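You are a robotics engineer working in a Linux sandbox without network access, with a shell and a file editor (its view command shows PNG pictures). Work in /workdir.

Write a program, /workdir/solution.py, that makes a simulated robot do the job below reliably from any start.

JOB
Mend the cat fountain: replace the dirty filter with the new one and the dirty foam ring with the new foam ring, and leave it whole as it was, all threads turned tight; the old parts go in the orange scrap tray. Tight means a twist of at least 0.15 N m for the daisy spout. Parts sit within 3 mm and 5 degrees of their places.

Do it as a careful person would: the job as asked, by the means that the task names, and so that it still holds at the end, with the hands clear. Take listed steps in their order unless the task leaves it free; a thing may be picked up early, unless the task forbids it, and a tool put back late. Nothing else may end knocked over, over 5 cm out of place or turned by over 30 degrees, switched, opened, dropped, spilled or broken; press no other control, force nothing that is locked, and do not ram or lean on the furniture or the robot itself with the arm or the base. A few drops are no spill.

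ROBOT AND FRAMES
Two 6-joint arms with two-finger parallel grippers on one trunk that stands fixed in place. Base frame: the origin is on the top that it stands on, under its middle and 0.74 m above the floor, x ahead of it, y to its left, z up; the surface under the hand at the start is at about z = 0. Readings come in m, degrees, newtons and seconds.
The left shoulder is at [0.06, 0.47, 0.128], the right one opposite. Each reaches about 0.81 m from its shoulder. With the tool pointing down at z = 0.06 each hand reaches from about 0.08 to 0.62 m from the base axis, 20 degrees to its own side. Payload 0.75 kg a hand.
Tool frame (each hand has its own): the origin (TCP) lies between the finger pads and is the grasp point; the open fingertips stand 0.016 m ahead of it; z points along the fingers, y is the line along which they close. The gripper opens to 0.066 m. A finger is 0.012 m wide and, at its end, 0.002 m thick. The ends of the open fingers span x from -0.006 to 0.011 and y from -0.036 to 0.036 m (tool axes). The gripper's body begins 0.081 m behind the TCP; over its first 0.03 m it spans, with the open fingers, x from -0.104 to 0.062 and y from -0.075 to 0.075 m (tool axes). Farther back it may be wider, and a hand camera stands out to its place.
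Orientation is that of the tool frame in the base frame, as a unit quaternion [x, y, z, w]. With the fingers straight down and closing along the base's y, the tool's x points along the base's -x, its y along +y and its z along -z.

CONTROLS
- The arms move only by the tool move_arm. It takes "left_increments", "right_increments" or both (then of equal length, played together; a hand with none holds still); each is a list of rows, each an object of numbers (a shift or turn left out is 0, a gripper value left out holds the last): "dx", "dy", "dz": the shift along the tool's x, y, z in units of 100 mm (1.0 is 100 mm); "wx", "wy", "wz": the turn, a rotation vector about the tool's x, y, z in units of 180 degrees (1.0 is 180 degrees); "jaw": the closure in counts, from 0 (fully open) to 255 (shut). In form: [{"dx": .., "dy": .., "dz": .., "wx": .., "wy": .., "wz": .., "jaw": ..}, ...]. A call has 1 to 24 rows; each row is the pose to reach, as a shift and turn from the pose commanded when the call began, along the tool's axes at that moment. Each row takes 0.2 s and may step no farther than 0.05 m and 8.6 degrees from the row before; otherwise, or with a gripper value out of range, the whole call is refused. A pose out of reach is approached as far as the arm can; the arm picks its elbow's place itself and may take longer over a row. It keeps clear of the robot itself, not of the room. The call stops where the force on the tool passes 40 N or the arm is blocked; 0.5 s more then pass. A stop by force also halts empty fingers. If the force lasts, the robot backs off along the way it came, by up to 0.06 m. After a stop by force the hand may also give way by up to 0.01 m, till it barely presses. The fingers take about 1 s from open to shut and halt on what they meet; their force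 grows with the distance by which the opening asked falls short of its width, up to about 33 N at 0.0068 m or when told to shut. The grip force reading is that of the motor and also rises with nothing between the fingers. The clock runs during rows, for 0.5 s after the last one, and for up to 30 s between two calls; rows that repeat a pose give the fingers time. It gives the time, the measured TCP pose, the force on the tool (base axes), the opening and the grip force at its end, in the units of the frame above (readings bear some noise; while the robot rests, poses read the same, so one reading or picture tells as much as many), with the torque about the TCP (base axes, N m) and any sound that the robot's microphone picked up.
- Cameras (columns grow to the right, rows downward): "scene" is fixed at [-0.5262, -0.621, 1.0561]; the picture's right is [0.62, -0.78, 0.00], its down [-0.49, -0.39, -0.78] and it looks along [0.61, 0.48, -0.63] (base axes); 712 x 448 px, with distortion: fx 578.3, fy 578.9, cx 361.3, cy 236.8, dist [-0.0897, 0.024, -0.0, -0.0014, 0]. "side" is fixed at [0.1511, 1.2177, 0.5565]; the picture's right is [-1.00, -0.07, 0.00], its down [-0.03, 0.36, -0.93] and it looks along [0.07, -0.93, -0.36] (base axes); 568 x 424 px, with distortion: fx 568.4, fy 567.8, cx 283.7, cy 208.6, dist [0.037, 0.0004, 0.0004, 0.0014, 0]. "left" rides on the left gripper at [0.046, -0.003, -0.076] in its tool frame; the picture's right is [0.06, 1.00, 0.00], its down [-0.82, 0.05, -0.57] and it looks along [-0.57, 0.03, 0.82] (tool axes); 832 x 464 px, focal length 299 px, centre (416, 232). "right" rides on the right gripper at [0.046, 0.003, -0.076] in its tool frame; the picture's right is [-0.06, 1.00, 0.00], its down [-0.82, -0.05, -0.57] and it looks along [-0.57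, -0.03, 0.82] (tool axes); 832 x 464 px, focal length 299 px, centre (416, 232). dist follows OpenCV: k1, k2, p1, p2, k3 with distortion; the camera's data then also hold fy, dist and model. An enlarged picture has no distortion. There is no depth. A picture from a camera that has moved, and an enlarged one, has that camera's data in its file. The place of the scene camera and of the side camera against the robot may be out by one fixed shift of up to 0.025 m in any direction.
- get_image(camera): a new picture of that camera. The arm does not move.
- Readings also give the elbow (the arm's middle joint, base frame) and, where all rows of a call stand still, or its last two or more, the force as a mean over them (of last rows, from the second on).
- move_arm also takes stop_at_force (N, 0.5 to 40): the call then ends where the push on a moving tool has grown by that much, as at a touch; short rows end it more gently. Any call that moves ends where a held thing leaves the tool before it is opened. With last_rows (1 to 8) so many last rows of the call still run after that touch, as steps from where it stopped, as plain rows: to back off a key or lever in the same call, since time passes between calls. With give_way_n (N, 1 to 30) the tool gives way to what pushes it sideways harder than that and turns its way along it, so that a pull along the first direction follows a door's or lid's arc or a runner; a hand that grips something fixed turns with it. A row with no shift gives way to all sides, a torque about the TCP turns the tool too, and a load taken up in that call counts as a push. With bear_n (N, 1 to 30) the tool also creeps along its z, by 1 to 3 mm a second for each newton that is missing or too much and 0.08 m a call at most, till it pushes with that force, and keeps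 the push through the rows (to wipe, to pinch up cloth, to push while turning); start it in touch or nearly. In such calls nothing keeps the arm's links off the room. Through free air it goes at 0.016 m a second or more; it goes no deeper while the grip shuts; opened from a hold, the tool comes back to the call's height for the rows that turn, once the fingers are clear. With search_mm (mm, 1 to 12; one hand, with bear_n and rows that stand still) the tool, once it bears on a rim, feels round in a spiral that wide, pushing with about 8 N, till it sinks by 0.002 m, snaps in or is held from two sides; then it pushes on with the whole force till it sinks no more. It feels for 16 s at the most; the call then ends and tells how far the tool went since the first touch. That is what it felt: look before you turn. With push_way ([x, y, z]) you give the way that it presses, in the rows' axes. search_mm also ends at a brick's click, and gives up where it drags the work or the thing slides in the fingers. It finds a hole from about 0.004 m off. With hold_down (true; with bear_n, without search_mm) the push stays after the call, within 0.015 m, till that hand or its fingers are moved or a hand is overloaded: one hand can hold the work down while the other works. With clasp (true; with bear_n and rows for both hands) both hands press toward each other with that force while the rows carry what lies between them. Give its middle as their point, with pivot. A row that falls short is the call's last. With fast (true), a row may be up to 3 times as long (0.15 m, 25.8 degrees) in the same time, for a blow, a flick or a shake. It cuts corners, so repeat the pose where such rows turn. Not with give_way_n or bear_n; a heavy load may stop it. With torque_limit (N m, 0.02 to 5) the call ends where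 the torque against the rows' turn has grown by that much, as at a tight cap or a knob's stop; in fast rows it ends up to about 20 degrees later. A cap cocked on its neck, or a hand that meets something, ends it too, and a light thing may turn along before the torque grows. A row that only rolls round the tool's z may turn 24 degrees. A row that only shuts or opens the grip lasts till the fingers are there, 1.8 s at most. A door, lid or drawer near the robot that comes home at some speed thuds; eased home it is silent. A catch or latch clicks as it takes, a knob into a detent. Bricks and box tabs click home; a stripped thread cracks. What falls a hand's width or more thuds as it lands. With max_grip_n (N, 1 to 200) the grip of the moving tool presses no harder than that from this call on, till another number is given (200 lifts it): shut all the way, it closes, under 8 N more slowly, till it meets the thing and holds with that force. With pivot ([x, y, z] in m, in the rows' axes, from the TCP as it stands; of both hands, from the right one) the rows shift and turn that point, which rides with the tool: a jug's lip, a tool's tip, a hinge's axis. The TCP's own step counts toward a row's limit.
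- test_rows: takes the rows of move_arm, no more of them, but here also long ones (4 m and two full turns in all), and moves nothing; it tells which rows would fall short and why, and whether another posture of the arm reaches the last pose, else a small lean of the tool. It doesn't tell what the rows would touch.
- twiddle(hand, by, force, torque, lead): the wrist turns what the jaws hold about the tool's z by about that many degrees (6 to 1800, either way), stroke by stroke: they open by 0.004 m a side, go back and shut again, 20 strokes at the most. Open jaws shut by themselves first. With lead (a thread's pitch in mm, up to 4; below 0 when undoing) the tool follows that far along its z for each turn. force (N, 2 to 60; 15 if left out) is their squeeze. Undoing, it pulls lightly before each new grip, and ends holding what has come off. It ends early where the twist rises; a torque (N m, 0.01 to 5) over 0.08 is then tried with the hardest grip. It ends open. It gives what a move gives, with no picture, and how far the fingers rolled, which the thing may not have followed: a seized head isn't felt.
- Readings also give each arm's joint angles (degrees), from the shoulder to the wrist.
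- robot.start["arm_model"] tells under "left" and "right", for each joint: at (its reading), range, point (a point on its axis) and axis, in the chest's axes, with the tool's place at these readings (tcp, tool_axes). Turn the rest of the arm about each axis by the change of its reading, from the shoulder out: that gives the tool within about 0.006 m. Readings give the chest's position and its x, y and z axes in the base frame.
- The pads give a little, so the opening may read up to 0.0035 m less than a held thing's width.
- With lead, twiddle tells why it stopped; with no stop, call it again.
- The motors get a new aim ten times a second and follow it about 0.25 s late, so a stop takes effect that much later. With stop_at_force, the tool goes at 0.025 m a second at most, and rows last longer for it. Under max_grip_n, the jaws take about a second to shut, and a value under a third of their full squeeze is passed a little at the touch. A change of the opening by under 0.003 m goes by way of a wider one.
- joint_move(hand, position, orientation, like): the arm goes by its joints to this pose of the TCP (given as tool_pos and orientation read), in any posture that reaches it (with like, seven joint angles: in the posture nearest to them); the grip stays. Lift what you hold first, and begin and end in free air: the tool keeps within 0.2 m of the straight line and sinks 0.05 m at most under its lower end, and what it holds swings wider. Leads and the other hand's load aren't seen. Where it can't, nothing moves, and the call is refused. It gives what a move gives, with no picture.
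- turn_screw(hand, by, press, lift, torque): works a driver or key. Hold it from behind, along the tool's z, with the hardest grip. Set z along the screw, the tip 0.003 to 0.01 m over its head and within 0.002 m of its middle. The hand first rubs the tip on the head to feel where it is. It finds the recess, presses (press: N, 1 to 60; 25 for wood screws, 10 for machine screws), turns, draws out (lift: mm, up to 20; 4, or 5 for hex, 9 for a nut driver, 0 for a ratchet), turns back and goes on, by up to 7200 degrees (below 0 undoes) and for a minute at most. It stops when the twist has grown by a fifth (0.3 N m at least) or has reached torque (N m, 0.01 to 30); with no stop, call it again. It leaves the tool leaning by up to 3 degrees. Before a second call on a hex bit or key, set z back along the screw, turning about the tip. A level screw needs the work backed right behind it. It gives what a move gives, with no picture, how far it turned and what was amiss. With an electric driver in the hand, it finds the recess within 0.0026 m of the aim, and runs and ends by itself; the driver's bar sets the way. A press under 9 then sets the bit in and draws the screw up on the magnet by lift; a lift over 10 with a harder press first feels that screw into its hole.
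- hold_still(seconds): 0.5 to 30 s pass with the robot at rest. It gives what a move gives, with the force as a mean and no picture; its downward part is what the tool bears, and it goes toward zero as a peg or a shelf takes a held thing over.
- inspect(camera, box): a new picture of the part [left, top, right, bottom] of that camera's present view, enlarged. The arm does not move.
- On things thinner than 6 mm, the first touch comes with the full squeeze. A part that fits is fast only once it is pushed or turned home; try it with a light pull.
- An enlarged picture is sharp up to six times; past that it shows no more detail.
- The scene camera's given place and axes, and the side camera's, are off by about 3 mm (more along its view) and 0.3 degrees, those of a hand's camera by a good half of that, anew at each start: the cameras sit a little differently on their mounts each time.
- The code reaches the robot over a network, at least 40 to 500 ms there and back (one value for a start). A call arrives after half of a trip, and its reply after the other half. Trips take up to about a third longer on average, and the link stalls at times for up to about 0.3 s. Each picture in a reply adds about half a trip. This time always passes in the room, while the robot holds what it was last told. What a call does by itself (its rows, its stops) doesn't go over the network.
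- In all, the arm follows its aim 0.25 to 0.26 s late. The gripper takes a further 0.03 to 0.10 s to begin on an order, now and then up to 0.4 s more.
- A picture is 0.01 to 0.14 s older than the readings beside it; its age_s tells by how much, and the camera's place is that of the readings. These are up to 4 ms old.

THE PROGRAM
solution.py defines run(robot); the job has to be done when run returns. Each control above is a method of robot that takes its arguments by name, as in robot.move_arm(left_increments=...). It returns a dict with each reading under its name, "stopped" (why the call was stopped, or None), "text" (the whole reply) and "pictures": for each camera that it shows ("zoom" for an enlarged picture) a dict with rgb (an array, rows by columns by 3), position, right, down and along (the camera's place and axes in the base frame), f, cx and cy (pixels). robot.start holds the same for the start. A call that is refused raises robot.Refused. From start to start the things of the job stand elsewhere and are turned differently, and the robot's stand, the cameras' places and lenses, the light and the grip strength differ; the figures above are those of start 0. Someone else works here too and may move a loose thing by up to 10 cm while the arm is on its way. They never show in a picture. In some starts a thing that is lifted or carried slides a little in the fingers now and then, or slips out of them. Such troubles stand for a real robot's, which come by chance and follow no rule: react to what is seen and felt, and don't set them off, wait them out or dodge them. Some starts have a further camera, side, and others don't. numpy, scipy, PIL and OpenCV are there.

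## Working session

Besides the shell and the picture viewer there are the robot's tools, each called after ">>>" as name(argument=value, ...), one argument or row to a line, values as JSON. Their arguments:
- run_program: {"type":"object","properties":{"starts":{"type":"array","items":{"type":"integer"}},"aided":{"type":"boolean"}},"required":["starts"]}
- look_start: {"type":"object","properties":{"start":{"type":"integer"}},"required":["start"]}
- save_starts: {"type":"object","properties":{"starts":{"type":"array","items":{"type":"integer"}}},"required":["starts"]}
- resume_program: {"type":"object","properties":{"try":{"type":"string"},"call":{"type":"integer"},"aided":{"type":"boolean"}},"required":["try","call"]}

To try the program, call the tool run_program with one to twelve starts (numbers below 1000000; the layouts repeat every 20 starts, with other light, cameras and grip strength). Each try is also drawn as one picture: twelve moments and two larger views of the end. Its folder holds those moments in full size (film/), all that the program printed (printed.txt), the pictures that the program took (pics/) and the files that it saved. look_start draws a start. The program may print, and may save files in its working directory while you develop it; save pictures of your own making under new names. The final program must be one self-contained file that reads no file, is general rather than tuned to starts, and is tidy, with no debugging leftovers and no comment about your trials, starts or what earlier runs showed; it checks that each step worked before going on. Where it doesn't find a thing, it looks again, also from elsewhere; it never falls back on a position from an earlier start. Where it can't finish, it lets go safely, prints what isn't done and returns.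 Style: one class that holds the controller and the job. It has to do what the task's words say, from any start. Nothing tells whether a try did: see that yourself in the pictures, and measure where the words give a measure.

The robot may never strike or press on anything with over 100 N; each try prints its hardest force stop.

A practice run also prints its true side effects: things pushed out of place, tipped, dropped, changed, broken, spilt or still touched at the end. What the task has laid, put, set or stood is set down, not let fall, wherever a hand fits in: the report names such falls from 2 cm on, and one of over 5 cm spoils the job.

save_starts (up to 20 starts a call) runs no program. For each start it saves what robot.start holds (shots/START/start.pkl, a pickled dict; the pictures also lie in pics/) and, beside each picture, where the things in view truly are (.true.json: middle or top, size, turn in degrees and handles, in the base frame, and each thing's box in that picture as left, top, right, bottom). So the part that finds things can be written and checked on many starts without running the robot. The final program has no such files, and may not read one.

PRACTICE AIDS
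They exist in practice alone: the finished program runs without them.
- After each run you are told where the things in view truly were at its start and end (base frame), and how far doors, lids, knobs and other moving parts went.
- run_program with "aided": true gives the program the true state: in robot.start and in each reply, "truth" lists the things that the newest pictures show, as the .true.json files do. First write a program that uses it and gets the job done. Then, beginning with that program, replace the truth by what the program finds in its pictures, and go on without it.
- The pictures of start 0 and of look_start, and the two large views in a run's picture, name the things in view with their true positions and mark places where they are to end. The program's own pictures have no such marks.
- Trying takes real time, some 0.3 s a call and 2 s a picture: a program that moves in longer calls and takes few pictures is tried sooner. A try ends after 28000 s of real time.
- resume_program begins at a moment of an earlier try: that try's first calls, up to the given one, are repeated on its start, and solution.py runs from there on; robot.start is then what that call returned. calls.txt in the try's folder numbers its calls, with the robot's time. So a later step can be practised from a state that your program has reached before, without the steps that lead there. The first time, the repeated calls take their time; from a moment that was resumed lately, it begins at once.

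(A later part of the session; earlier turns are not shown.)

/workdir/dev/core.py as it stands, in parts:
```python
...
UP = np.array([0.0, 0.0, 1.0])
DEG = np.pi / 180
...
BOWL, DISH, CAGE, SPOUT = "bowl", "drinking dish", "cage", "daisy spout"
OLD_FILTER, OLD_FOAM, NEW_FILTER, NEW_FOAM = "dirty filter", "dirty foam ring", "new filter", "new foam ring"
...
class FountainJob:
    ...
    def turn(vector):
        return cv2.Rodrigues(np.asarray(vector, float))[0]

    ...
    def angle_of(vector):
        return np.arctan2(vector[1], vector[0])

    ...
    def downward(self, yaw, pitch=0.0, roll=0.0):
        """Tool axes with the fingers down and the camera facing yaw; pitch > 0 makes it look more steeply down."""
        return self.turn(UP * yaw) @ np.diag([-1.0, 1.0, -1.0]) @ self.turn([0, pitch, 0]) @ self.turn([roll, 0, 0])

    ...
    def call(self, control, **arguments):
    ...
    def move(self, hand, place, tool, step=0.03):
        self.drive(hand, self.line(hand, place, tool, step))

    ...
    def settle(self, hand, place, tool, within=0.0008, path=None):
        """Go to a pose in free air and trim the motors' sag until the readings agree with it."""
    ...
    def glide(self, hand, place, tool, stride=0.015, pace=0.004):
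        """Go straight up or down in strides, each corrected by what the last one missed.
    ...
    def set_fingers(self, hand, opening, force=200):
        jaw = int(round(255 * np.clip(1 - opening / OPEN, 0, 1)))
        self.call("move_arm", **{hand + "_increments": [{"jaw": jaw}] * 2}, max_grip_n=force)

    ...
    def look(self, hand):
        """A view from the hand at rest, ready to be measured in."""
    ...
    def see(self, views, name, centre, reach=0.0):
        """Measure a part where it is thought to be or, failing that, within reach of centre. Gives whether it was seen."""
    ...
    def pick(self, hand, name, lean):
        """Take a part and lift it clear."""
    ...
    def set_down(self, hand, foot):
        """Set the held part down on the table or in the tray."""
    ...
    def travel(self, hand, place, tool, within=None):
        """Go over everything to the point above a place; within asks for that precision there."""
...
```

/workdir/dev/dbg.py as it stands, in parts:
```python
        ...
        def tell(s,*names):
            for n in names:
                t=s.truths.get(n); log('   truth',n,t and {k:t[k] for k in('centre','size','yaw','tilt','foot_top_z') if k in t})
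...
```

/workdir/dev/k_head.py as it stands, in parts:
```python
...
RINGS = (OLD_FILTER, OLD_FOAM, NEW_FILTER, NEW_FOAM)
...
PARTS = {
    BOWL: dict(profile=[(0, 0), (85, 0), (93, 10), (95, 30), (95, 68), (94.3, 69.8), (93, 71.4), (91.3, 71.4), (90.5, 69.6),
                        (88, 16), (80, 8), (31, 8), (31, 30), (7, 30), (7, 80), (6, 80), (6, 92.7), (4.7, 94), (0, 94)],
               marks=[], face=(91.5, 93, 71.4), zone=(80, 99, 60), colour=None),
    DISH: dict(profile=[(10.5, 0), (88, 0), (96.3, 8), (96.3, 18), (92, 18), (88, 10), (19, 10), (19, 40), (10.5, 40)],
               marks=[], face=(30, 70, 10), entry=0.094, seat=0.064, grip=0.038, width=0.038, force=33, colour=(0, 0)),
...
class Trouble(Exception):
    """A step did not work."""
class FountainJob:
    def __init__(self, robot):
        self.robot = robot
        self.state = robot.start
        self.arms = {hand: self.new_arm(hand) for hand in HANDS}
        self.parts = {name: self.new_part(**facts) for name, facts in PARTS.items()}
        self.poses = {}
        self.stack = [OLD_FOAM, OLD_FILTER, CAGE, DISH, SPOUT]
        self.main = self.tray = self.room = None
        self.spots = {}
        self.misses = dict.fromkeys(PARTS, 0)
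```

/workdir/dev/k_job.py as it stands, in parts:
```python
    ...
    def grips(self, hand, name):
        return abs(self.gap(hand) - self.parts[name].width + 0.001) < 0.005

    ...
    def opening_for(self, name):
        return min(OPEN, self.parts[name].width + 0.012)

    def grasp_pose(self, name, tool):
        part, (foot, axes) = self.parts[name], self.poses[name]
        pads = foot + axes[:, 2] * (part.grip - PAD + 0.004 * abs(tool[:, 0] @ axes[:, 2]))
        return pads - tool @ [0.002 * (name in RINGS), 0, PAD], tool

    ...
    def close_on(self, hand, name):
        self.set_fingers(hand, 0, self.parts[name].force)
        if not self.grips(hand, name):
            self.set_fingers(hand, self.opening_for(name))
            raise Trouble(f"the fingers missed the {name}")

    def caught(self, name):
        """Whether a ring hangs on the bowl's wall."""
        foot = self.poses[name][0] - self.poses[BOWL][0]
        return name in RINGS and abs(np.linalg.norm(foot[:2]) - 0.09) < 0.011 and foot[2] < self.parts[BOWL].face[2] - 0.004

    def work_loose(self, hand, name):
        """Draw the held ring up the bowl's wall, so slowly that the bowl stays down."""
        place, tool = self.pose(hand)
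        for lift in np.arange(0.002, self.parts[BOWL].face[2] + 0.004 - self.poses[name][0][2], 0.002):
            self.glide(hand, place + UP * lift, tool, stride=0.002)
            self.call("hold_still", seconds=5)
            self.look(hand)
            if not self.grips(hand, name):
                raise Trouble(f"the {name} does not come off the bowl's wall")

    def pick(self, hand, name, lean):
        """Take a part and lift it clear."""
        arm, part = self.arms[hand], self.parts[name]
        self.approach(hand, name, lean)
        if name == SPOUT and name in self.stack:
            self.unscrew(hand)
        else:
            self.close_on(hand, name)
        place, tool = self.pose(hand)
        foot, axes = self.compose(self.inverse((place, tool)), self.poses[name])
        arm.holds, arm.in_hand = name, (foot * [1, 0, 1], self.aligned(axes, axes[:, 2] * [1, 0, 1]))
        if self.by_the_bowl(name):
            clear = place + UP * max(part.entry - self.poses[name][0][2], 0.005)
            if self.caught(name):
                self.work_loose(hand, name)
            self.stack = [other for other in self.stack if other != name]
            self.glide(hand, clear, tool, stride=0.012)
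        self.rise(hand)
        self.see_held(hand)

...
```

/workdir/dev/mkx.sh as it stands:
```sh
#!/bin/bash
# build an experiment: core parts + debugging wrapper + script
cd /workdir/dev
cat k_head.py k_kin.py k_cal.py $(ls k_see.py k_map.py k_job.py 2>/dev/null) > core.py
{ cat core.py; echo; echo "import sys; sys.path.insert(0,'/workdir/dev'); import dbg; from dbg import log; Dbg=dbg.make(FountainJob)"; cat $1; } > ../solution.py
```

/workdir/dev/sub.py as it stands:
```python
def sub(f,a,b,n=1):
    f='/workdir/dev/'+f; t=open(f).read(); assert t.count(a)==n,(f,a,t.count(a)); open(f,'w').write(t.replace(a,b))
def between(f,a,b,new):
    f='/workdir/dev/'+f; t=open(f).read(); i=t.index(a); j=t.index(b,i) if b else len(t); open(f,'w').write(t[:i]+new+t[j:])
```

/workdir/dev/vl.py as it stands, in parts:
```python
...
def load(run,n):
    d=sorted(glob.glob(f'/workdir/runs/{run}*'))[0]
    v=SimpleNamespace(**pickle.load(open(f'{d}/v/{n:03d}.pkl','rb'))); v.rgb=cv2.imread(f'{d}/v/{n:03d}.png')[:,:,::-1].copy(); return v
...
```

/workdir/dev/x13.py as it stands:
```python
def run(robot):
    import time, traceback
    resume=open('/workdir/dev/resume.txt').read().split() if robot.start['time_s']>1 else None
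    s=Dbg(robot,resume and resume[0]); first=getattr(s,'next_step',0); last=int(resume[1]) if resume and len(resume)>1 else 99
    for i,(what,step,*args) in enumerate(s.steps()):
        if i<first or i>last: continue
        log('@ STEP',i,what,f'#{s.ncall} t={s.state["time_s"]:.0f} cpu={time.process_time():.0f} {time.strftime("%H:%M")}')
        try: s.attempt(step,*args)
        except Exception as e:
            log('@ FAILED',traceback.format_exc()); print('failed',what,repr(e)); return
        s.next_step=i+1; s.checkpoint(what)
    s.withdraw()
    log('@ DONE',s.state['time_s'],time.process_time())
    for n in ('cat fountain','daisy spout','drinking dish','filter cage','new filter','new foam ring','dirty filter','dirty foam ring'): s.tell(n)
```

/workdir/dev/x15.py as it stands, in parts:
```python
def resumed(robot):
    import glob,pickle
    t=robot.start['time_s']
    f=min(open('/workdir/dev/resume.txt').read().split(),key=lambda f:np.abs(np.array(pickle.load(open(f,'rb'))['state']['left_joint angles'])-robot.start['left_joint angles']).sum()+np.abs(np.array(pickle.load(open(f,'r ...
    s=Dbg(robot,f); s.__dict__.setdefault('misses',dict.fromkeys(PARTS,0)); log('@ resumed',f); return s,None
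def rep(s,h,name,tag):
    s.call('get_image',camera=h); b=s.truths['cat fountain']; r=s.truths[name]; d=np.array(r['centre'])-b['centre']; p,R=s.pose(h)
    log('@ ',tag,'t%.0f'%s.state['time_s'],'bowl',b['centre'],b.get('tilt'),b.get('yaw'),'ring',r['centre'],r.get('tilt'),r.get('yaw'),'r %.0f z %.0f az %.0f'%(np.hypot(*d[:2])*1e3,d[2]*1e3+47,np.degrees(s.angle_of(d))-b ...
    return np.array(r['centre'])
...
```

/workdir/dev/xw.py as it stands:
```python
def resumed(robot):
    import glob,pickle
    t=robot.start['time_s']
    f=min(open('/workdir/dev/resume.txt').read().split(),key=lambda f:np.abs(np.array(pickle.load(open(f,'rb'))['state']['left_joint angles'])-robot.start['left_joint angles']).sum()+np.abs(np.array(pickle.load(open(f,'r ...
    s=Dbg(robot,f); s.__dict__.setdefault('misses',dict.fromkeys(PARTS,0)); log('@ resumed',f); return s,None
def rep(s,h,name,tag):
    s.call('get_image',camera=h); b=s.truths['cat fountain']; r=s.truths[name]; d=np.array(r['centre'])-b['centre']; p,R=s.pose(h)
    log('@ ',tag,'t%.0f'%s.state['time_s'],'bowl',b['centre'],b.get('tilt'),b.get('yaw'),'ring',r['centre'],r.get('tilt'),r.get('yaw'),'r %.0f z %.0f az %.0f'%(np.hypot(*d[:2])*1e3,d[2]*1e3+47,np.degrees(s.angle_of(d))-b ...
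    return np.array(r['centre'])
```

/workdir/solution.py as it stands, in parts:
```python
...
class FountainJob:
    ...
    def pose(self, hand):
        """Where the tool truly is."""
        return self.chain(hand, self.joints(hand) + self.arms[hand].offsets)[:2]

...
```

```bash
cd /workdir/dev; cat > t13.py <<'EOF'
import pickle,glob,re,numpy as np
for run,n in (('025_start108','new foam ring'),('025_start117','new filter')):
    T={int(l.split()[0]):float(l.split()[1]) for l in open(f'/workdir/runs/{run}/calls.txt') if l.split()[0].isdigit()}
    out=[]
    for f in sorted(glob.glob(f'/workdir/runs/{run}/v/*.pkl'),key=lambda f:int(f.split('/')[-1][:-4])):
        v=pickle.load(open(f,'rb')); t=v['truth']
        if n not in t or 'cat fountain' not in t or T[v['n']]<160 or T[v['n']]>760: continue
        r=t[n]; b=t['cat fountain']; d=v['tcp']-b['centre']
        out.append('t%.0f z%.0f h(%.0f,%.0f)|'%(T[v['n']],r['centre'][2]*1e3,np.hypot(*d[:2])*1e3,v['tcp'][2]*1e3))
    print(run,' '.join(out),'\n')
EOF
python t13.py; grep -E '^> |^@ STEP' ../runs/025_start108/dbg.txt | cut -c1-60 | tr '\n' ';' | cut -c1-2200
```

```text
025_start108 t166 z17 h(1,167)| t190 z17 h(2,136)| t229 z20 h(3,141)| t260 z21 h(4,142)| t296 z24 h(0,148)| t326 z32 h(2,157)| t331 z32 h(3,174)| t341 z32 h(173,178)| t378 z32 h(174,139)| t385 z32 h(1,140)| t409 z33 h(3,148)| t415 z33 h(243,149)| t452 z33 h(243,137)| t459 z33 h(1,133)| t489 z36 h(3,157)| t495 z36 h(175,159)| t531 z36 h(177,141)| t537 z36 h(51,197)| t543 z36 h(78,198)| t550 z36 h(160,197)| t559 z36 h(58,189)| t566 z36 h(154,306)| t581 z36 h(5,122)| t612 z38 h(4,131)| t618 z38 h(154,194)| t625 z38 h(230,136)| t661 z38 h(227,137)| t670 z38 h(7,129)| t705 z42 h(4,132)| t710 z42 h(152,198)| t717 z42 h(260,139)| t754 z42 h(258,137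)| 

025_start117 t160 z15 h(2,136)| t186 z23 h(3,138)| t214 z36 h(4,143)| t239 z48 h(3,146)| t262 z59 h(2,156)| t266 z59 h(3,176)| t276 z59 h(171,176)| t303 z59 h(170,137)| t309 z59 h(5,137)| t332 z62 h(5,147)| t337 z62 h(239,147)| t364 z62 h(240,135)| t370 z62 h(3,136)| t395 z65 h(3,159)| t399 z65 h(185,162)| t425 z65 h(185,134)| t429 z65 h(47,189)| t432 z65 h(47,190)| t437 z65 h(5,133)| t462 z67 h(5,136)| t466 z67 h(174,133)| t495 z67 h(175,137)| t507 z67 h(174,125)| t520 z67 h(167,46)| t530 z67 h(168,132)| t535 z67 h(352,192)| t541 z67 h(387,137)| t565 z67 h(386,137)| t575 z67 h(5,135)| t602 z71 h(4,137)| t607 z71 h(174,133)| t637 z71 h(175,134)| t649 z71 h(173,131)| t660 z71 h(171,46)| t670 z71 h(171,137)| t675 z71 h(356,196)| t679 z71 h(445,138)| t709 z71 h(445,136)| t720 z71 h(120,135)| t723 z71 h(68,135)| t730 z71 h(92,109)| t745 z77 h(102,91)| t756 z77 h(151,192)| 

@ STEP 0 look over the table #0 t=0 cpu=1 00:50;@ STEP 1 take off the daisy spout #74 t=140 cpu=30 00:55;> pick left daisy spout t=140;> approach left daisy spout t=140;> unscrew left t=183;> set_down left t=331;> release left t=366;@ STEP 2 take off the drinking dish #181 t=378 cpu=35 01:01;> pick left drinking dish t=378;> approach left drinking dish t=378;> set_down left t=408;> release left t=439;@ STEP 3 take off the cage #225 t=451 cpu=37 01:03;> pick left cage t=451;> approach left cage t=451;> set_down left t=489;> release left t=519;@ STEP 4 find the new parts #271 t=531 cpu=39 01:05;> search new foam ring t=531;@ STEP 5 scrap the dirty filter #285 t=565 cpu=44 01:06;> pick right dirty filter t=565;> approach right dirty filter t=565;> find_tray right t=612;> set_down right t=617;> release right t=649;@ STEP 6 scrap the dirty foam ring #336 t=660 cpu=48 01:07;> pick right dirty foam ring t=660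;> approach right dirty foam ring t=660;> find_tray right t=705;> set_down right t=710;> release right t=742;@ STEP 7 clear the bowl #387 t=753 cpu=51 01:09;@ STEP 8 put on the new foam ring #387 t=753 cpu=51 01:09;> pick left new foam ring t=753;> approach left new foam ring t=753;> pick left new foam ring t=761;> approach left new foam ring t=761;> pick left new foam ring t=764;> approach left new foam ring t=764;> pick left new foam ring t=767;> approach left new foam ring t=767;
```

```bash
cd /workdir/dev; cat > x14.py <<'EOF'
def run(robot):
    s,_=resumed(robot); h='left'; n=NEW_FOAM
    v=s.look(h); s.see([v],BOWL,None)
    B=s.poses[BOWL][0]; c=rep(s,h,n,'start'); u=(c-s.truths['cat fountain']['centre'])*[1,1,0]; u/=np.linalg.norm(u)
    try:
        s.pick(h,NEW_FILTER,0); s.set_down(h,B+u*0.147); s.tell('new filter')
        yaw=s.angle_of(u)+np.pi/2; R=s.turn(np.cross(UP,u)*5*DEG)@s.downward(yaw); p=B+u*0.093+UP*0.068
        s.travel(h,p,R); v=s.look(h); s.see([v],BOWL,None); B=s.poses[BOWL][0]; p=B+u*0.093+UP*0.068
        s.set_fingers(h,0.03); s.settle(h,p+UP*0.035,R); s.glide(h,p,R,stride=0.008); rep(s,h,n,'down')
        s.set_fingers(h,0); rep(s,h,n,'shut')
        s.glide(h,p+UP*0.018,R,stride=0.006); rep(s,h,n,'up')
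        s.move(h,p+UP*0.018+u*0.017,R,step=0.004); rep(s,h,n,'out'); s.tell('new filter')
        for k in (0.008,0.002,-0.004,-0.01):
            s.move(h,p+UP*k+u*0.017,R,step=0.004); rep(s,h,n,f'press {k}')
            for i in range(2):
                s.call('hold_still',seconds=8); rep(s,h,n,'held')
        s.tell('new filter')
        for i in range(4):
            s.call('hold_still',seconds=10); rep(s,h,n,'held')
    except Trouble as e: log('@',e)
EOF
cat xw.py x14.py > x15.py; ./mkx.sh x15.py
```

```text
(no output)
```

>>> resume_program(
  try="025_start116",
  call=423,
  aided=true,
)

```text
start 116: the program ran to its end; ended at 998 s after 105 calls; force stops 0; side effects: fount bowl is still touched; picture: runs/029_start116/film.png
truly, at the start (base frame, m): cat fountain middle [0.246, 0.187, 0.047], turned -56.0 degrees; new foam ring middle [0.196, 0.114, 0.017], turned -79.0 degrees; drinking dish middle [0.246, 0.187, 0.084], turned -56.0 degrees; daisy spout middle [0.246, 0.187, 0.111], turned -56.0 degrees; orange scrap tray top [0.246, -0.102, 0.004], turned 119.0 degrees; watering can middle [0.59, -0.56, 0.106], turned -90.0 degrees; leaflet middle [0.516, -0.134, 0.133], turned -95.0 degrees; small scrubbing brush middle [0.579, 0.403, 0.042], turned -75.0 degrees; orange scrap tray middle [0.246, -0.102, 0.013], turned 119.0 degrees
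truly, at the end (base frame, m): cat fountain middle [0.241, 0.17, 0.051], turned -55.0 degrees; new foam ring middle [0.191, 0.095, 0.025], turned -78.0 degrees; new filter middle [0.163, 0.067, 0.007], turned 158.0 degrees; filter cage middle [0.088, 0.111, 0.022], turned -56.0 degrees; drinking dish middle [0.319, 0.42, 0.02], turned -56.0 degrees; daisy spout middle [0.407, 0.252, 0.03], turned 42.0 degrees; dirty filter middle [0.231, -0.073, 0.011], turned -58.0 degrees; dirty foam ring middle [0.261, -0.135, 0.013], turned -76.0 degrees; orange scrap tray top [0.246, -0.103, 0.004], turned 119.0 degrees; orange scrap tray middle [0.246, -0.103, 0.013], turned 119.0 degrees; leaflet middle [0.516, -0.134, 0.133], turned -95.0 degrees; watering can middle [0.59, -0.56, 0.106], turned -90.0 degrees
```

```bash
cd /workdir/dev; grep -E '^@ |truth' ../runs/029_*/dbg.txt | cut -c1-180
```

```text
@ resumed /workdir/runs/025_start116/ck423.pkl
@  start t747 bowl [0.247, 0.188, 0.047] 0 -56.0 ring [0.197, 0.114, 0.017] 7 -78.0 r 89 z 17 az -68 inhand [-123.  122.  107.] z136.8 Fz -5.6 gap 66.1 0.0
   truth new filter {'centre': [0.169, 0.065, 0.007], 'size': [0.056, 0.056, 0.014], 'yaw': 171.0, 'tilt': 0, 'foot_top_z': [0.0, 0.014]}
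@  down t851 bowl [0.247, 0.188, 0.047] 0 -56.0 ring [0.197, 0.114, 0.017] 7 -78.0 r 89 z 17 az -68 inhand [ 2. -2. 51.] z67.8 Fz 5.4 gap 30.0 0.1
@  shut t853 bowl [0.247, 0.188, 0.047] 0 -56.0 ring [0.197, 0.114, 0.017] 7 -78.0 r 89 z 17 az -68 inhand [ 2. -2. 50.] z66.5 Fz 7.6 gap 7.2 30.3
@  up t860 bowl [0.245, 0.186, 0.056] 7 -56.0 ring [0.194, 0.11, 0.037] 1 -78.0 r 92 z 28 az -68 inhand [ 3. -6. 50.] z87.1 Fz -7.4 gap 8.0 30.8
@  out t863 bowl [0.239, 0.174, 0.055] 6 -56.0 ring [0.187, 0.099, 0.033] 2 -79.0 r 91 z 25 az -69 inhand [ 3. -6. 50.] z83.6 Fz -10.7 gap 7.8 31.4
   truth new filter {'centre': [0.169, 0.065, 0.007], 'size': [0.056, 0.056, 0.014], 'yaw': 171.0, 'tilt': 0, 'foot_top_z': [0.0, 0.014]}
@  press 0.008 t866 bowl [0.237, 0.172, 0.051] 3 -56.0 ring [0.186, 0.097, 0.025] 5 -78.0 r 91 z 21 az -68 inhand [ 2. -4. 51.] z75.7 Fz 1.5 gap 7.0 30.7
@  held t875 bowl [0.237, 0.172, 0.051] 3 -56.0 ring [0.186, 0.098, 0.025] 5 -78.0 r 90 z 21 az -69 inhand [ 3. -3. 50.] z75.6 Fz -3.0 gap 7.0 31.5
@  held t885 bowl [0.238, 0.173, 0.051] 3 -56.0 ring [0.187, 0.098, 0.025] 5 -78.0 r 91 z 21 az -68 inhand [ 2. -3. 50.] z75.5 Fz 0.9 gap 7.0 31.4
@  press 0.002 t887 bowl [0.239, 0.172, 0.051] 3 -55.0 ring [0.189, 0.097, 0.025] 5 -77.0 r 90 z 21 az -69 inhand [ 3. -3. 50.] z75.5 Fz 0.3 gap 7.0 31.3
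@  held t897 bowl [0.241, 0.173, 0.051] 3 -55.0 ring [0.191, 0.097, 0.025] 5 -77.0 r 91 z 21 az -68 inhand [ 3. -4. 50.] z74.9 Fz 17.4 gap 7.1 31.2
@  held t906 bowl [0.242, 0.173, 0.051] 3 -55.0 ring [0.192, 0.098, 0.025] 5 -77.0 r 90 z 21 az -69 inhand [ 4. -3. 50.] z75.1 Fz 19.0 gap 7.1 31.1
@  press -0.004 t909 bowl [0.241, 0.172, 0.051] 3 -55.0 ring [0.192, 0.096, 0.025] 5 -77.0 r 90 z 21 az -68 inhand [ 4. -4. 50.] z74.9 Fz 4.5 gap 7.1 30.7
@  held t919 bowl [0.241, 0.171, 0.051] 3 -55.0 ring [0.191, 0.095, 0.025] 5 -77.0 r 91 z 21 az -68 inhand [ 4. -3. 48.] z73.6 Fz 9.7 gap 7.4 30.6
@  held t928 bowl [0.24, 0.17, 0.051] 3 -55.0 ring [0.19, 0.095, 0.025] 5 -77.0 r 90 z 21 az -69 inhand [ 4. -3. 48.] z73.2 Fz 9.6 gap 7.4 31.1
@  press -0.01 t931 bowl [0.241, 0.17, 0.051] 3 -55.0 ring [0.191, 0.094, 0.025] 5 -77.0 r 91 z 21 az -68 inhand [ 4. -3. 45.] z70.5 Fz 23.0 gap 8.1 30.9
@  held t941 bowl [0.241, 0.17, 0.051] 3 -55.0 ring [0.191, 0.095, 0.025] 5 -77.0 r 90 z 21 az -69 inhand [ 4. -3. 42.] z67.5 Fz 5.2 gap 8.1 30.6
@  held t950 bowl [0.241, 0.17, 0.051] 3 -55.0 ring [0.191, 0.095, 0.025] 5 -77.0 r 90 z 21 az -69 inhand [ 4. -3. 42.] z67.2 Fz 3.4 gap 8.1 30.4
   truth new filter {'centre': [0.165, 0.066, 0.007], 'size': [0.056, 0.056, 0.014], 'yaw': 163.0, 'tilt': 0, 'foot_top_z': [0.0, 0.014]}
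@  held t962 bowl [0.241, 0.17, 0.051] 3 -55.0 ring [0.191, 0.095, 0.025] 5 -78.0 r 90 z 21 az -69 inhand [ 4. -3. 42.] z67.0 Fz 17.7 gap 8.2 31.2
@  held t974 bowl [0.241, 0.171, 0.051] 3 -55.0 ring [0.191, 0.095, 0.025] 5 -78.0 r 91 z 21 az -68 inhand [ 3. -3. 41.] z66.7 Fz 21.9 gap 8.2 31.4
@  held t985 bowl [0.241, 0.171, 0.051] 3 -55.0 ring [0.191, 0.095, 0.025] 5 -77.0 r 91 z 21 az -68 inhand [ 3. -3. 41.] z66.4 Fz 17.8 gap 8.2 30.7
@  held t997 bowl [0.241, 0.17, 0.051] 3 -55.0 ring [0.191, 0.095, 0.025] 5 -78.0 r 90 z 21 az -69 inhand [ 3. -3. 41.] z66.3 Fz 5.4 gap 8.2 30.4
```

```bash
cd /workdir/dev; cat > /tmp/e.py <<'EOF'
import sys; sys.path.insert(0,'/workdir/dev')
from sub import *
between('k_job.py',"    def work_loose","    def pick",'''    def work_loose(self, hand, name):
        """Ease the ring between the fingers up the bowl's wall in a light grip, following it as it yields."""
        (home, tool), heights = self.pose(hand), self.eased[name]
        while True:
            self.set_fingers(hand, self.parts[name].width - 0.004)
            self.move(hand, np.r_[home[:2], self.pose(hand)[0][2] + 0.002], tool, step=0.003)
            self.call("hold_still", seconds=10)
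            if not self.see([self.look(hand)], name, self.poses[name][0], 0.04):
                raise Trouble(f"the {name} is no longer under the hand")
            if not self.caught(name) and self.grips(hand, name):
                return
            self.set_fingers(hand, self.opening_for(name))
            heights.append(self.poses[name][0][2])
            if len(heights) > 8 and np.median(heights[-3:]) < np.median(heights[-9:-6]) + 0.004:
                raise Trouble(f"the {name} does not come off the bowl's wall")
            self.settle(hand, *self.grasp_pose(name, tool))

''')
sub('k_job.py',"""        else:
            self.close_on(hand, name)
        place, tool = self.pose(hand)
        foot""","""        else:
            if self.caught(name):
                self.work_loose(hand, name)
            self.close_on(hand, name)
        place, tool = self.pose(hand)
        foot""")
sub('k_job.py',"""            if self.caught(name):
                self.work_loose(hand, name)
            self.stack = [""","""            self.stack = [""")
sub('k_head.py',"        self.misses = dict.fromkeys(PARTS, 0)\n","        self.misses = dict.fromkeys(PARTS, 0)\n        self.eased = {name: [] for name in RINGS}\n")
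sub('xw.py',"s.__dict__.setdefault('misses',dict.fromkeys(PARTS,0));","s.__dict__.setdefault('misses',dict.fromkeys(PARTS,0)); s.__dict__.setdefault('eased',{n:[] for n in RINGS});")
EOF
python /tmp/e.py; ./mkx.sh x13.py; python -m pyflakes ../solution.py 2>/dev/null | head; python -c "import ast;ast.parse(open('/workdir/solution.py').read())"
```

```text
(no output)
```

>>> run_program(
  starts=[128,148,137,157,122,129,133,135,136,120,134,155],
  aided=true,
)

```text
start 128: the program ran to its end; ended at 1330 s after 715 calls; force stops 0; side effects: none; picture: runs/030_start128/film.png
truly, at the start (base frame, m): cat fountain middle [0.186, 0.092, 0.047], turned -65.0 degrees; new foam ring middle [0.097, 0.083, 0.017], turned -100.0 degrees; new filter middle [0.092, 0.184, 0.007], turned -88.0 degrees; drinking dish middle [0.186, 0.092, 0.084], turned -65.0 degrees; daisy spout middle [0.186, 0.092, 0.111], turned -65.0 degrees; orange scrap tray top [0.31, -0.116, 0.004], turned -178.0 degrees; orange scrap tray middle [0.31, -0.116, 0.013], turned -178.0 degrees; leaflet middle [0.573, -0.157, 0.133], turned -93.0 degrees; small scrubbing brush middle [0.579, 0.403, 0.042], turned -75.0 degrees
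truly, at the end (base frame, m): cat fountain middle [0.183, 0.052, 0.047], turned -75.0 degrees; new foam ring middle [0.026, 0.08, 0.009], turned -33.0 degrees; new filter middle [0.092, 0.184, 0.007], turned -88.0 degrees; filter cage middle [0.35, 0.153, 0.022], turned -60.0 degrees; drinking dish middle [0.268, 0.321, 0.02], turned -59.0 degrees; daisy spout middle [0.353, 0.042, 0.03], turned 15.0 degrees; dirty filter middle [0.28, -0.114, 0.011], turned 0.0 degrees; dirty foam ring middle [0.345, -0.111, 0.013], turned -138.0 degrees; orange scrap tray top [0.31, -0.116, 0.004], turned -178.0 degrees; watering can middle [0.59, -0.56, 0.106], turned -90.0 degrees; orange scrap tray middle [0.31, -0.116, 0.013], turned -178.0 degrees
Trying again: the new foam ring is no longer under the hand.
Trying again: the left hand met something (stopped in row 3 (left hand): the held thing left the tool; the commanded pose is now the measured one).
Trying again: the left hand met something (stopped in row 7 (left hand): the held thing left the tool; the commanded pose is now the measured one).
Trying again: the new foam ring is no longer under the hand.
Trying again: the fingers missed the new foam ring.
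failed put on the new foam ring Trouble('the fingers missed the new foam ring')

start 148: the program ran to its end; ended at 1615 s after 953 calls; force stops 0; side effects: none; picture: runs/030_start148/film.png
truly, at the start (base frame, m): cat fountain middle [0.186, 0.092, 0.047], turned -65.0 degrees; new foam ring middle [0.096, 0.083, 0.017], turned -101.0 degrees; new filter middle [0.092, 0.184, 0.007], turned -88.0 degrees; drinking dish middle [0.186, 0.092, 0.084], turned -65.0 degrees; daisy spout middle [0.186, 0.092, 0.111], turned -65.0 degrees; orange scrap tray top [0.31, -0.116, 0.004], turned -178.0 degrees; orange scrap tray middle [0.31, -0.116, 0.013], turned -178.0 degrees; leaflet middle [0.573, -0.157, 0.133], turned -93.0 degrees; small scrubbing brush middle [0.579, 0.403, 0.042], turned -75.0 degrees
truly, at the end (base frame, m): cat fountain middle [0.203, 0.105, 0.047], turned -103.0 degrees; new foam ring middle [0.203, 0.104, 0.039], turned -121.0 degrees; new filter middle [0.203, 0.105, 0.055], turned -143.0 degrees; drinking dish middle [0.202, 0.105, 0.084], turned -80.0 degrees; daisy spout middle [0.203, 0.105, 0.111], turned 123.0 degrees; dirty filter middle [0.278, -0.115, 0.011], turned -141.0 degrees; dirty foam ring middle [0.345, -0.113, 0.013], turned -137.0 degrees; orange scrap tray top [0.311, -0.115, 0.004], turned -178.0 degrees; watering can middle [0.59, -0.56, 0.106], turned -90.0 degrees; small scrubbing brush middle [0.579, 0.403, 0.042], turned -75.0 degrees; orange scrap tray middle [0.311, -0.115, 0.013], turned -178.0 degrees
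Trying again: the left hand met something (stopped in row 7 (left hand): the held thing left the tool; the commanded pose is now the measured one).
Trying again: the left hand met something (stopped in row 7 (left hand): the held thing left the tool; the commanded pose is now the measured one).
Trying again: the left hand met something (stopped in row 9 (left hand): the held thing left the tool; the commanded pose is now the measured one).
Trying again: the left hand met something (stopped in row 2 (left hand): the held thing left the tool; the commanded pose is now the measured one).

start 137: the program ran to its end; ended at 1453 s after 679 calls; force stops 0; side effects: none; picture: runs/030_start137/film.png
truly, at the start (base frame, m): cat fountain middle [0.29, 0.15, 0.047], turned -26.0 degrees; new filter middle [0.223, 0.208, 0.015], turned -87.0 degrees; drinking dish middle [0.29, 0.15, 0.084], turned -26.0 degrees; daisy spout middle [0.29, 0.15, 0.111], turned -26.0 degrees; orange scrap tray top [0.26, -0.26, 0.004], turned -90.0 degrees; watering can middle [0.64, -0.46, 0.106], turned -90.0 degrees; orange scrap tray middle [0.26, -0.26, 0.013], turned -90.0 degrees; small scrubbing brush middle [0.629, 0.503, 0.042], turned -75.0 degrees
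truly, at the end (base frame, m): cat fountain middle [0.272, 0.161, 0.047], turned -14.0 degrees; new foam ring middle [0.246, 0.111, 0.02], turned -71.0 degrees; new filter middle [0.146, 0.151, 0.007], turned -70.0 degrees; filter cage middle [0.272, 0.161, 0.057], turned -14.0 degrees; drinking dish middle [0.146, 0.143, 0.06], turned 21.0 degrees; daisy spout middle [0.13, 0.142, 0.084], turned -80.0 degrees; orange scrap tray top [0.26, -0.26, 0.004], turned -90.0 degrees; watering can middle [0.64, -0.46, 0.106], turned -90.0 degrees; orange scrap tray middle [0.26, -0.26, 0.013], turned -90.0 degrees; small scrubbing brush middle [0.629, 0.503, 0.042], turned -75.0 degrees
Trying again: the spout does not come off.
Trying again: the fingers missed the daisy spout.
Trying again: the daisy spout is nowhere to be seen.
Trying again: the daisy spout is nowhere to be seen.
Trying again: the daisy spout is nowhere to be seen.
failed take off the daisy spout Trouble('the daisy spout is nowhere to be seen')

start 157: the program ran to its end; ended at 935 s after 624 calls; force stops 0; side effects: none; picture: runs/030_start157/film.png
truly, at the start (base frame, m): cat fountain middle [0.29, 0.15, 0.047], turned -26.0 degrees; new filter middle [0.223, 0.208, 0.015], turned -87.0 degrees; drinking dish middle [0.29, 0.15, 0.084], turned -26.0 degrees; daisy spout middle [0.29, 0.15, 0.111], turned -26.0 degrees; orange scrap tray top [0.26, -0.26, 0.004], turned -90.0 degrees; watering can middle [0.64, -0.46, 0.106], turned -90.0 degrees; orange scrap tray middle [0.26, -0.26, 0.013], turned -90.0 degrees
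truly, at the end (base frame, m): cat fountain middle [0.29, 0.145, 0.047], turned -16.0 degrees; new foam ring middle [0.263, 0.095, 0.02], turned -72.0 degrees; new filter middle [0.236, 0.154, 0.026], turned -137.0 degrees; filter cage middle [0.116, 0.099, 0.022], turned -21.0 degrees; drinking dish middle [0.298, 0.39, 0.02], turned -22.0 degrees; daisy spout middle [0.126, 0.209, 0.03], turned 22.0 degrees; dirty filter middle [0.267, -0.221, 0.011], turned -170.0 degrees; dirty foam ring middle [0.265, -0.29, 0.013], turned 2.0 degrees; orange scrap tray top [0.264, -0.257, 0.004], turned -90.0 degrees; orange scrap tray middle [0.264, -0.257, 0.013], turned -90.0 degrees; leaflet middle [0.612, 0.037, 0.133], turned -89.0 degrees; watering can middle [0.64, -0.46, 0.106], turned -90.0 degrees
Trying again: the fingers missed the new filter.
Trying again: the fingers cannot get round the new filter.
Trying again: the fingers cannot get round the new filter.
Trying again: the fingers cannot get round the new filter.
Trying again: the fingers cannot get round the new filter.
failed clear the bowl Trouble('the fingers cannot get round the new filter')

start 122: the program ran to its end; ended at 1319 s after 999 calls; force stops 0; side effects: none; picture: runs/030_start122/film.png
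truly, at the start (base frame, m): cat fountain middle [0.257, -0.133, 0.047], turned 51.0 degrees; new foam ring middle [0.139, -0.084, 0.009], turned 96.0 degrees; new filter middle [0.146, -0.185, 0.007], turned 96.0 degrees; drinking dish middle [0.257, -0.133, 0.084], turned 51.0 degrees; daisy spout middle [0.257, -0.133, 0.111], turned 51.0 degrees; orange scrap tray top [0.119, 0.163, 0.004], turned -160.0 degrees
truly, at the end (base frame, m): cat fountain middle [0.251, -0.138, 0.047], turned 40.0 degrees; new foam ring middle [0.25, -0.138, 0.039], turned 175.0 degrees; new filter middle [0.25, -0.138, 0.055], turned 118.0 degrees; filter cage middle [0.25, -0.138, 0.057], turned 32.0 degrees; drinking dish middle [0.252, -0.138, 0.084], turned 40.0 degrees; daisy spout middle [0.251, -0.138, 0.111], turned -90.0 degrees; dirty filter middle [0.149, 0.171, 0.011], turned 92.0 degrees; dirty foam ring middle [0.084, 0.152, 0.013], turned -26.0 degrees; orange scrap tray top [0.12, 0.162, 0.004], turned -160.0 degrees; orange scrap tray middle [0.12, 0.162, 0.013], turned -160.0 degrees
Trying again: the cage does not go on.

start 129: the program ran to its end; ended at 1792 s after 1060 calls; force stops 0; side effects: none; picture: runs/030_start129/film.png
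truly, at the start (base frame, m): cat fountain middle [0.147, 0.183, 0.047], turned -67.0 degrees; drinking dish middle [0.147, 0.183, 0.084], turned -67.0 degrees; daisy spout middle [0.147, 0.183, 0.111], turned -67.0 degrees; orange scrap tray top [0.196, -0.126, 0.004], turned -156.0 degrees; watering can middle [0.49, -0.51, 0.106], turned -90.0 degrees; small scrubbing brush middle [0.479, 0.453, 0.042], turned -75.0 degrees; leaflet middle [0.451, -0.025, 0.133], turned -98.0 degrees; orange scrap tray middle [0.196, -0.126, 0.013], turned -156.0 degrees
truly, at the end (base frame, m): cat fountain middle [0.143, 0.199, 0.047], turned -70.0 degrees; drinking dish middle [0.144, 0.199, 0.084], turned -70.0 degrees; daisy spout middle [0.143, 0.199, 0.111], turned 142.0 degrees; dirty filter middle [0.225, -0.115, 0.011], turned -24.0 degrees; dirty foam ring middle [0.163, -0.138, 0.013], turned -94.0 degrees; orange scrap tray top [0.197, -0.127, 0.004], turned -156.0 degrees; watering can middle [0.49, -0.51, 0.106], turned -90.0 degrees; small scrubbing brush middle [0.479, 0.453, 0.042], turned -75.0 degrees; orange scrap tray middle [0.197, -0.127, 0.013], turned -156.0 degrees
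Trying again: the fingers cannot get round the new foam ring.
Trying again: the daisy spout does not go on.
Trying again: the daisy spout does not go on.

start 133: the program ran to its end; ended at 1042 s after 778 calls; force stops 0; side effects: none; picture: runs/030_start133/film.png
truly, at the start (base frame, m): cat fountain middle [0.084, 0.247, 0.047], turned -83.0 degrees; new foam ring middle [0.282, 0.007, 0.009], turned -7.0 degrees; new filter middle [0.134, 0.297, 0.015], turned -58.0 degrees; drinking dish middle [0.084, 0.247, 0.084], turned -83.0 degrees; daisy spout middle [0.084, 0.247, 0.111], turned -83.0 degrees; orange scrap tray top [0.228, -0.109, 0.004], turned -117.0 degrees; watering can middle [0.54, -0.51, 0.106], turned -90.0 degrees; orange scrap tray middle [0.228, -0.109, 0.013], turned -117.0 degrees
truly, at the end (base frame, m): cat fountain middle [0.094, 0.261, 0.047], turned -89.0 degrees; new foam ring middle [0.095, 0.261, 0.039], turned 47.0 degrees; new filter middle [0.094, 0.262, 0.055], turned 21.0 degrees; drinking dish middle [0.094, 0.261, 0.084], turned -88.0 degrees; daisy spout middle [0.094, 0.261, 0.111], turned 135.0 degrees; dirty filter middle [0.247, -0.079, 0.011], turned -137.0 degrees; dirty foam ring middle [0.216, -0.141, 0.013], turned -161.0 degrees; orange scrap tray top [0.228, -0.11, 0.004], turned -117.0 degrees; watering can middle [0.54, -0.51, 0.106], turned -90.0 degrees; small scrubbing brush middle [0.529, 0.453, 0.042], turned -75.0 degrees

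start 135: the program ran to its end; ended at 1273 s after 848 calls; force stops 0; side effects: none; picture: runs/030_start135/film.png
truly, at the start (base frame, m): cat fountain middle [0.273, 0.137, 0.047], turned -143.0 degrees; new foam ring middle [0.307, 0.266, 0.009], turned -99.0 degrees; new filter middle [0.323, 0.364, 0.007], turned -99.0 degrees; drinking dish middle [0.273, 0.137, 0.084], turned -143.0 degrees; daisy spout middle [0.273, 0.137, 0.111], turned -143.0 degrees; orange scrap tray top [0.26, -0.21, 0.004], turned -90.0 degrees; watering can middle [0.64, -0.41, 0.106], turned -90.0 degrees; orange scrap tray middle [0.26, -0.21, 0.013], turned -90.0 degrees; small scrubbing brush middle [0.629, 0.553, 0.042], turned -75.0 degrees
truly, at the end (base frame, m): cat fountain middle [0.276, 0.14, 0.047], turned -147.0 degrees; new foam ring middle [0.276, 0.141, 0.039], turned 146.0 degrees; new filter middle [0.276, 0.14, 0.055], turned -94.0 degrees; drinking dish middle [0.277, 0.14, 0.084], turned -147.0 degrees; daisy spout middle [0.276, 0.14, 0.111], turned 61.0 degrees; dirty filter middle [0.266, -0.172, 0.011], turned -163.0 degrees; dirty foam ring middle [0.263, -0.241, 0.013], turned 76.0 degrees; orange scrap tray top [0.261, -0.209, 0.004], turned -90.0 degrees; orange scrap tray middle [0.261, -0.209, 0.013], turned -90.0 degrees; watering can middle [0.64, -0.41, 0.106], turned -90.0 degrees; small scrubbing brush middle [0.629, 0.553, 0.042], turned -75.0 degrees
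Trying again: the dirty foam ring is no longer under the hand.

start 136: the program ran to its end; ended at 1183 s after 774 calls; force stops 0; side effects: none; picture: runs/030_start136/film.png
truly, at the start (base frame, m): cat fountain middle [0.246, 0.187, 0.047], turned -56.0 degrees; new foam ring middle [0.196, 0.114, 0.017], turned -79.0 degrees; drinking dish middle [0.246, 0.187, 0.084], turned -56.0 degrees; daisy spout middle [0.246, 0.187, 0.111], turned -56.0 degrees; orange scrap tray top [0.246, -0.102, 0.004], turned 119.0 degrees; watering can middle [0.59, -0.56, 0.106], turned -90.0 degrees; small scrubbing brush middle [0.579, 0.403, 0.042], turned -75.0 degrees; leaflet middle [0.516, -0.134, 0.133], turned -95.0 degrees; orange scrap tray middle [0.246, -0.102, 0.013], turned 119.0 degrees
truly, at the end (base frame, m): cat fountain middle [0.289, 0.146, 0.047], turned -57.0 degrees; new foam ring middle [0.237, 0.074, 0.017], turned -80.0 degrees; new filter middle [0.321, 0.029, 0.007], turned -158.0 degrees; filter cage middle [0.078, 0.14, 0.022], turned -55.0 degrees; drinking dish middle [0.34, 0.41, 0.02], turned -57.0 degrees; daisy spout middle [0.409, 0.25, 0.03], turned 41.0 degrees; dirty filter middle [0.231, -0.075, 0.011], turned -38.0 degrees; dirty foam ring middle [0.267, -0.131, 0.013], turned -55.0 degrees; orange scrap tray top [0.246, -0.102, 0.004], turned 119.0 degrees; orange scrap tray middle [0.246, -0.102, 0.013], turned 119.0 degrees; leaflet middle [0.516, -0.134, 0.133], turned -95.0 degrees; watering can middle [0.59, -0.56, 0.106], turned -90.0 degrees
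Trying again: the new foam ring is no longer under the hand.
Trying again: the new foam ring is no longer under the hand.
Trying again: the new foam ring is no longer under the hand.
Trying again: the new foam ring does not come off the bowl's wall.
Trying again: the new foam ring does not come off the bowl's wall.
failed put on the new foam ring Trouble("the new foam ring does not come off the bowl's wall")

start 120: the program ran to its end; ended at 1124 s after 734 calls; force stops 0; side effects: none; picture: runs/030_start120/film.png
truly, at the start (base frame, m): cat fountain middle [0.22, 0.212, 0.047], turned -108.0 degrees; new filter middle [0.217, 0.347, 0.007], turned -94.0 degrees; drinking dish middle [0.22, 0.212, 0.084], turned -108.0 degrees; daisy spout middle [0.22, 0.212, 0.111], turned -108.0 degrees; orange scrap tray top [0.279, -0.038, 0.004], turned 95.0 degrees; watering can middle [0.64, -0.41, 0.106], turned -90.0 degrees; small scrubbing brush middle [0.629, 0.553, 0.042], turned -75.0 degrees; leaflet middle [0.535, 0.13, 0.133], turned -108.0 degrees
truly, at the end (base frame, m): cat fountain middle [0.219, 0.213, 0.047], turned -117.0 degrees; new filter middle [0.218, 0.213, 0.055], turned -73.0 degrees; drinking dish middle [0.219, 0.213, 0.084], turned -118.0 degrees; daisy spout middle [0.219, 0.213, 0.111], turned 96.0 degrees; dirty filter middle [0.279, -0.007, 0.011], turned -167.0 degrees; dirty foam ring middle [0.289, -0.071, 0.013], turned -136.0 degrees; orange scrap tray top [0.284, -0.04, 0.004], turned 95.0 degrees; watering can middle [0.64, -0.41, 0.106], turned -90.0 degrees; small scrubbing brush middle [0.629, 0.553, 0.042], turned -75.0 degrees

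start 134: the program ran to its end; ended at 1153 s after 828 calls; force stops 0; side effects: none; picture: runs/030_start134/film.png
truly, at the start (base frame, m): cat fountain middle [0.416, 0.06, 0.047], turned -107.0 degrees; new foam ring middle [0.287, 0.198, 0.009], turned -91.0 degrees; new filter middle [0.288, 0.298, 0.007], turned -91.0 degrees; drinking dish middle [0.416, 0.06, 0.084], turned -107.0 degrees; daisy spout middle [0.416, 0.06, 0.111], turned -107.0 degrees; orange scrap tray top [0.31, -0.26, 0.004], turned -90.0 degrees; orange scrap tray middle [0.31, -0.26, 0.013], turned -90.0 degrees; leaflet middle [0.653, 0.101, 0.133], turned -90.0 degrees
truly, at the end (base frame, m): cat fountain middle [0.413, 0.072, 0.047], turned -112.0 degrees; new foam ring middle [0.414, 0.072, 0.039], turned -66.0 degrees; new filter middle [0.413, 0.072, 0.055], turned -103.0 degrees; drinking dish middle [0.414, 0.072, 0.084], turned -112.0 degrees; daisy spout middle [0.413, 0.072, 0.111], turned -57.0 degrees; dirty filter middle [0.308, -0.226, 0.011], turned 112.0 degrees; dirty foam ring middle [0.309, -0.292, 0.013], turned -98.0 degrees; orange scrap tray top [0.308, -0.261, 0.004], turned -89.0 degrees; orange scrap tray middle [0.308, -0.261, 0.013], turned -89.0 degrees

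start 155: the program ran to its end; ended at 1280 s after 835 calls; force stops 0; side effects: none; picture: runs/030_start155/film.png
truly, at the start (base frame, m): cat fountain middle [0.273, 0.137, 0.047], turned -143.0 degrees; new foam ring middle [0.307, 0.266, 0.009], turned -99.0 degrees; new filter middle [0.323, 0.364, 0.007], turned -99.0 degrees; drinking dish middle [0.273, 0.137, 0.084], turned -143.0 degrees; daisy spout middle [0.273, 0.137, 0.111], turned -143.0 degrees; orange scrap tray top [0.26, -0.21, 0.004], turned -90.0 degrees; orange scrap tray middle [0.26, -0.21, 0.013], turned -90.0 degrees; leaflet middle [0.593, 0.011, 0.133], turned -81.0 degrees; small scrubbing brush middle [0.629, 0.553, 0.042], turned -75.0 degrees
truly, at the end (base frame, m): cat fountain middle [0.279, 0.14, 0.047], turned 135.0 degrees; new foam ring middle [0.279, 0.14, 0.039], turned 69.0 degrees; new filter middle [0.279, 0.141, 0.055], turned 61.0 degrees; drinking dish middle [0.279, 0.14, 0.084], turned 136.0 degrees; daisy spout middle [0.279, 0.14, 0.111], turned -15.0 degrees; dirty filter middle [0.263, -0.174, 0.011], turned 69.0 degrees; dirty foam ring middle [0.263, -0.241, 0.013], turned -112.0 degrees; orange scrap tray top [0.26, -0.209, 0.004], turned -90.0 degrees; orange scrap tray middle [0.26, -0.209, 0.013], turned -90.0 degrees; watering can middle [0.64, -0.41, 0.106], turned -90.0 degrees; small scrubbing brush middle [0.629, 0.553, 0.042], turned -75.0 degrees
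```

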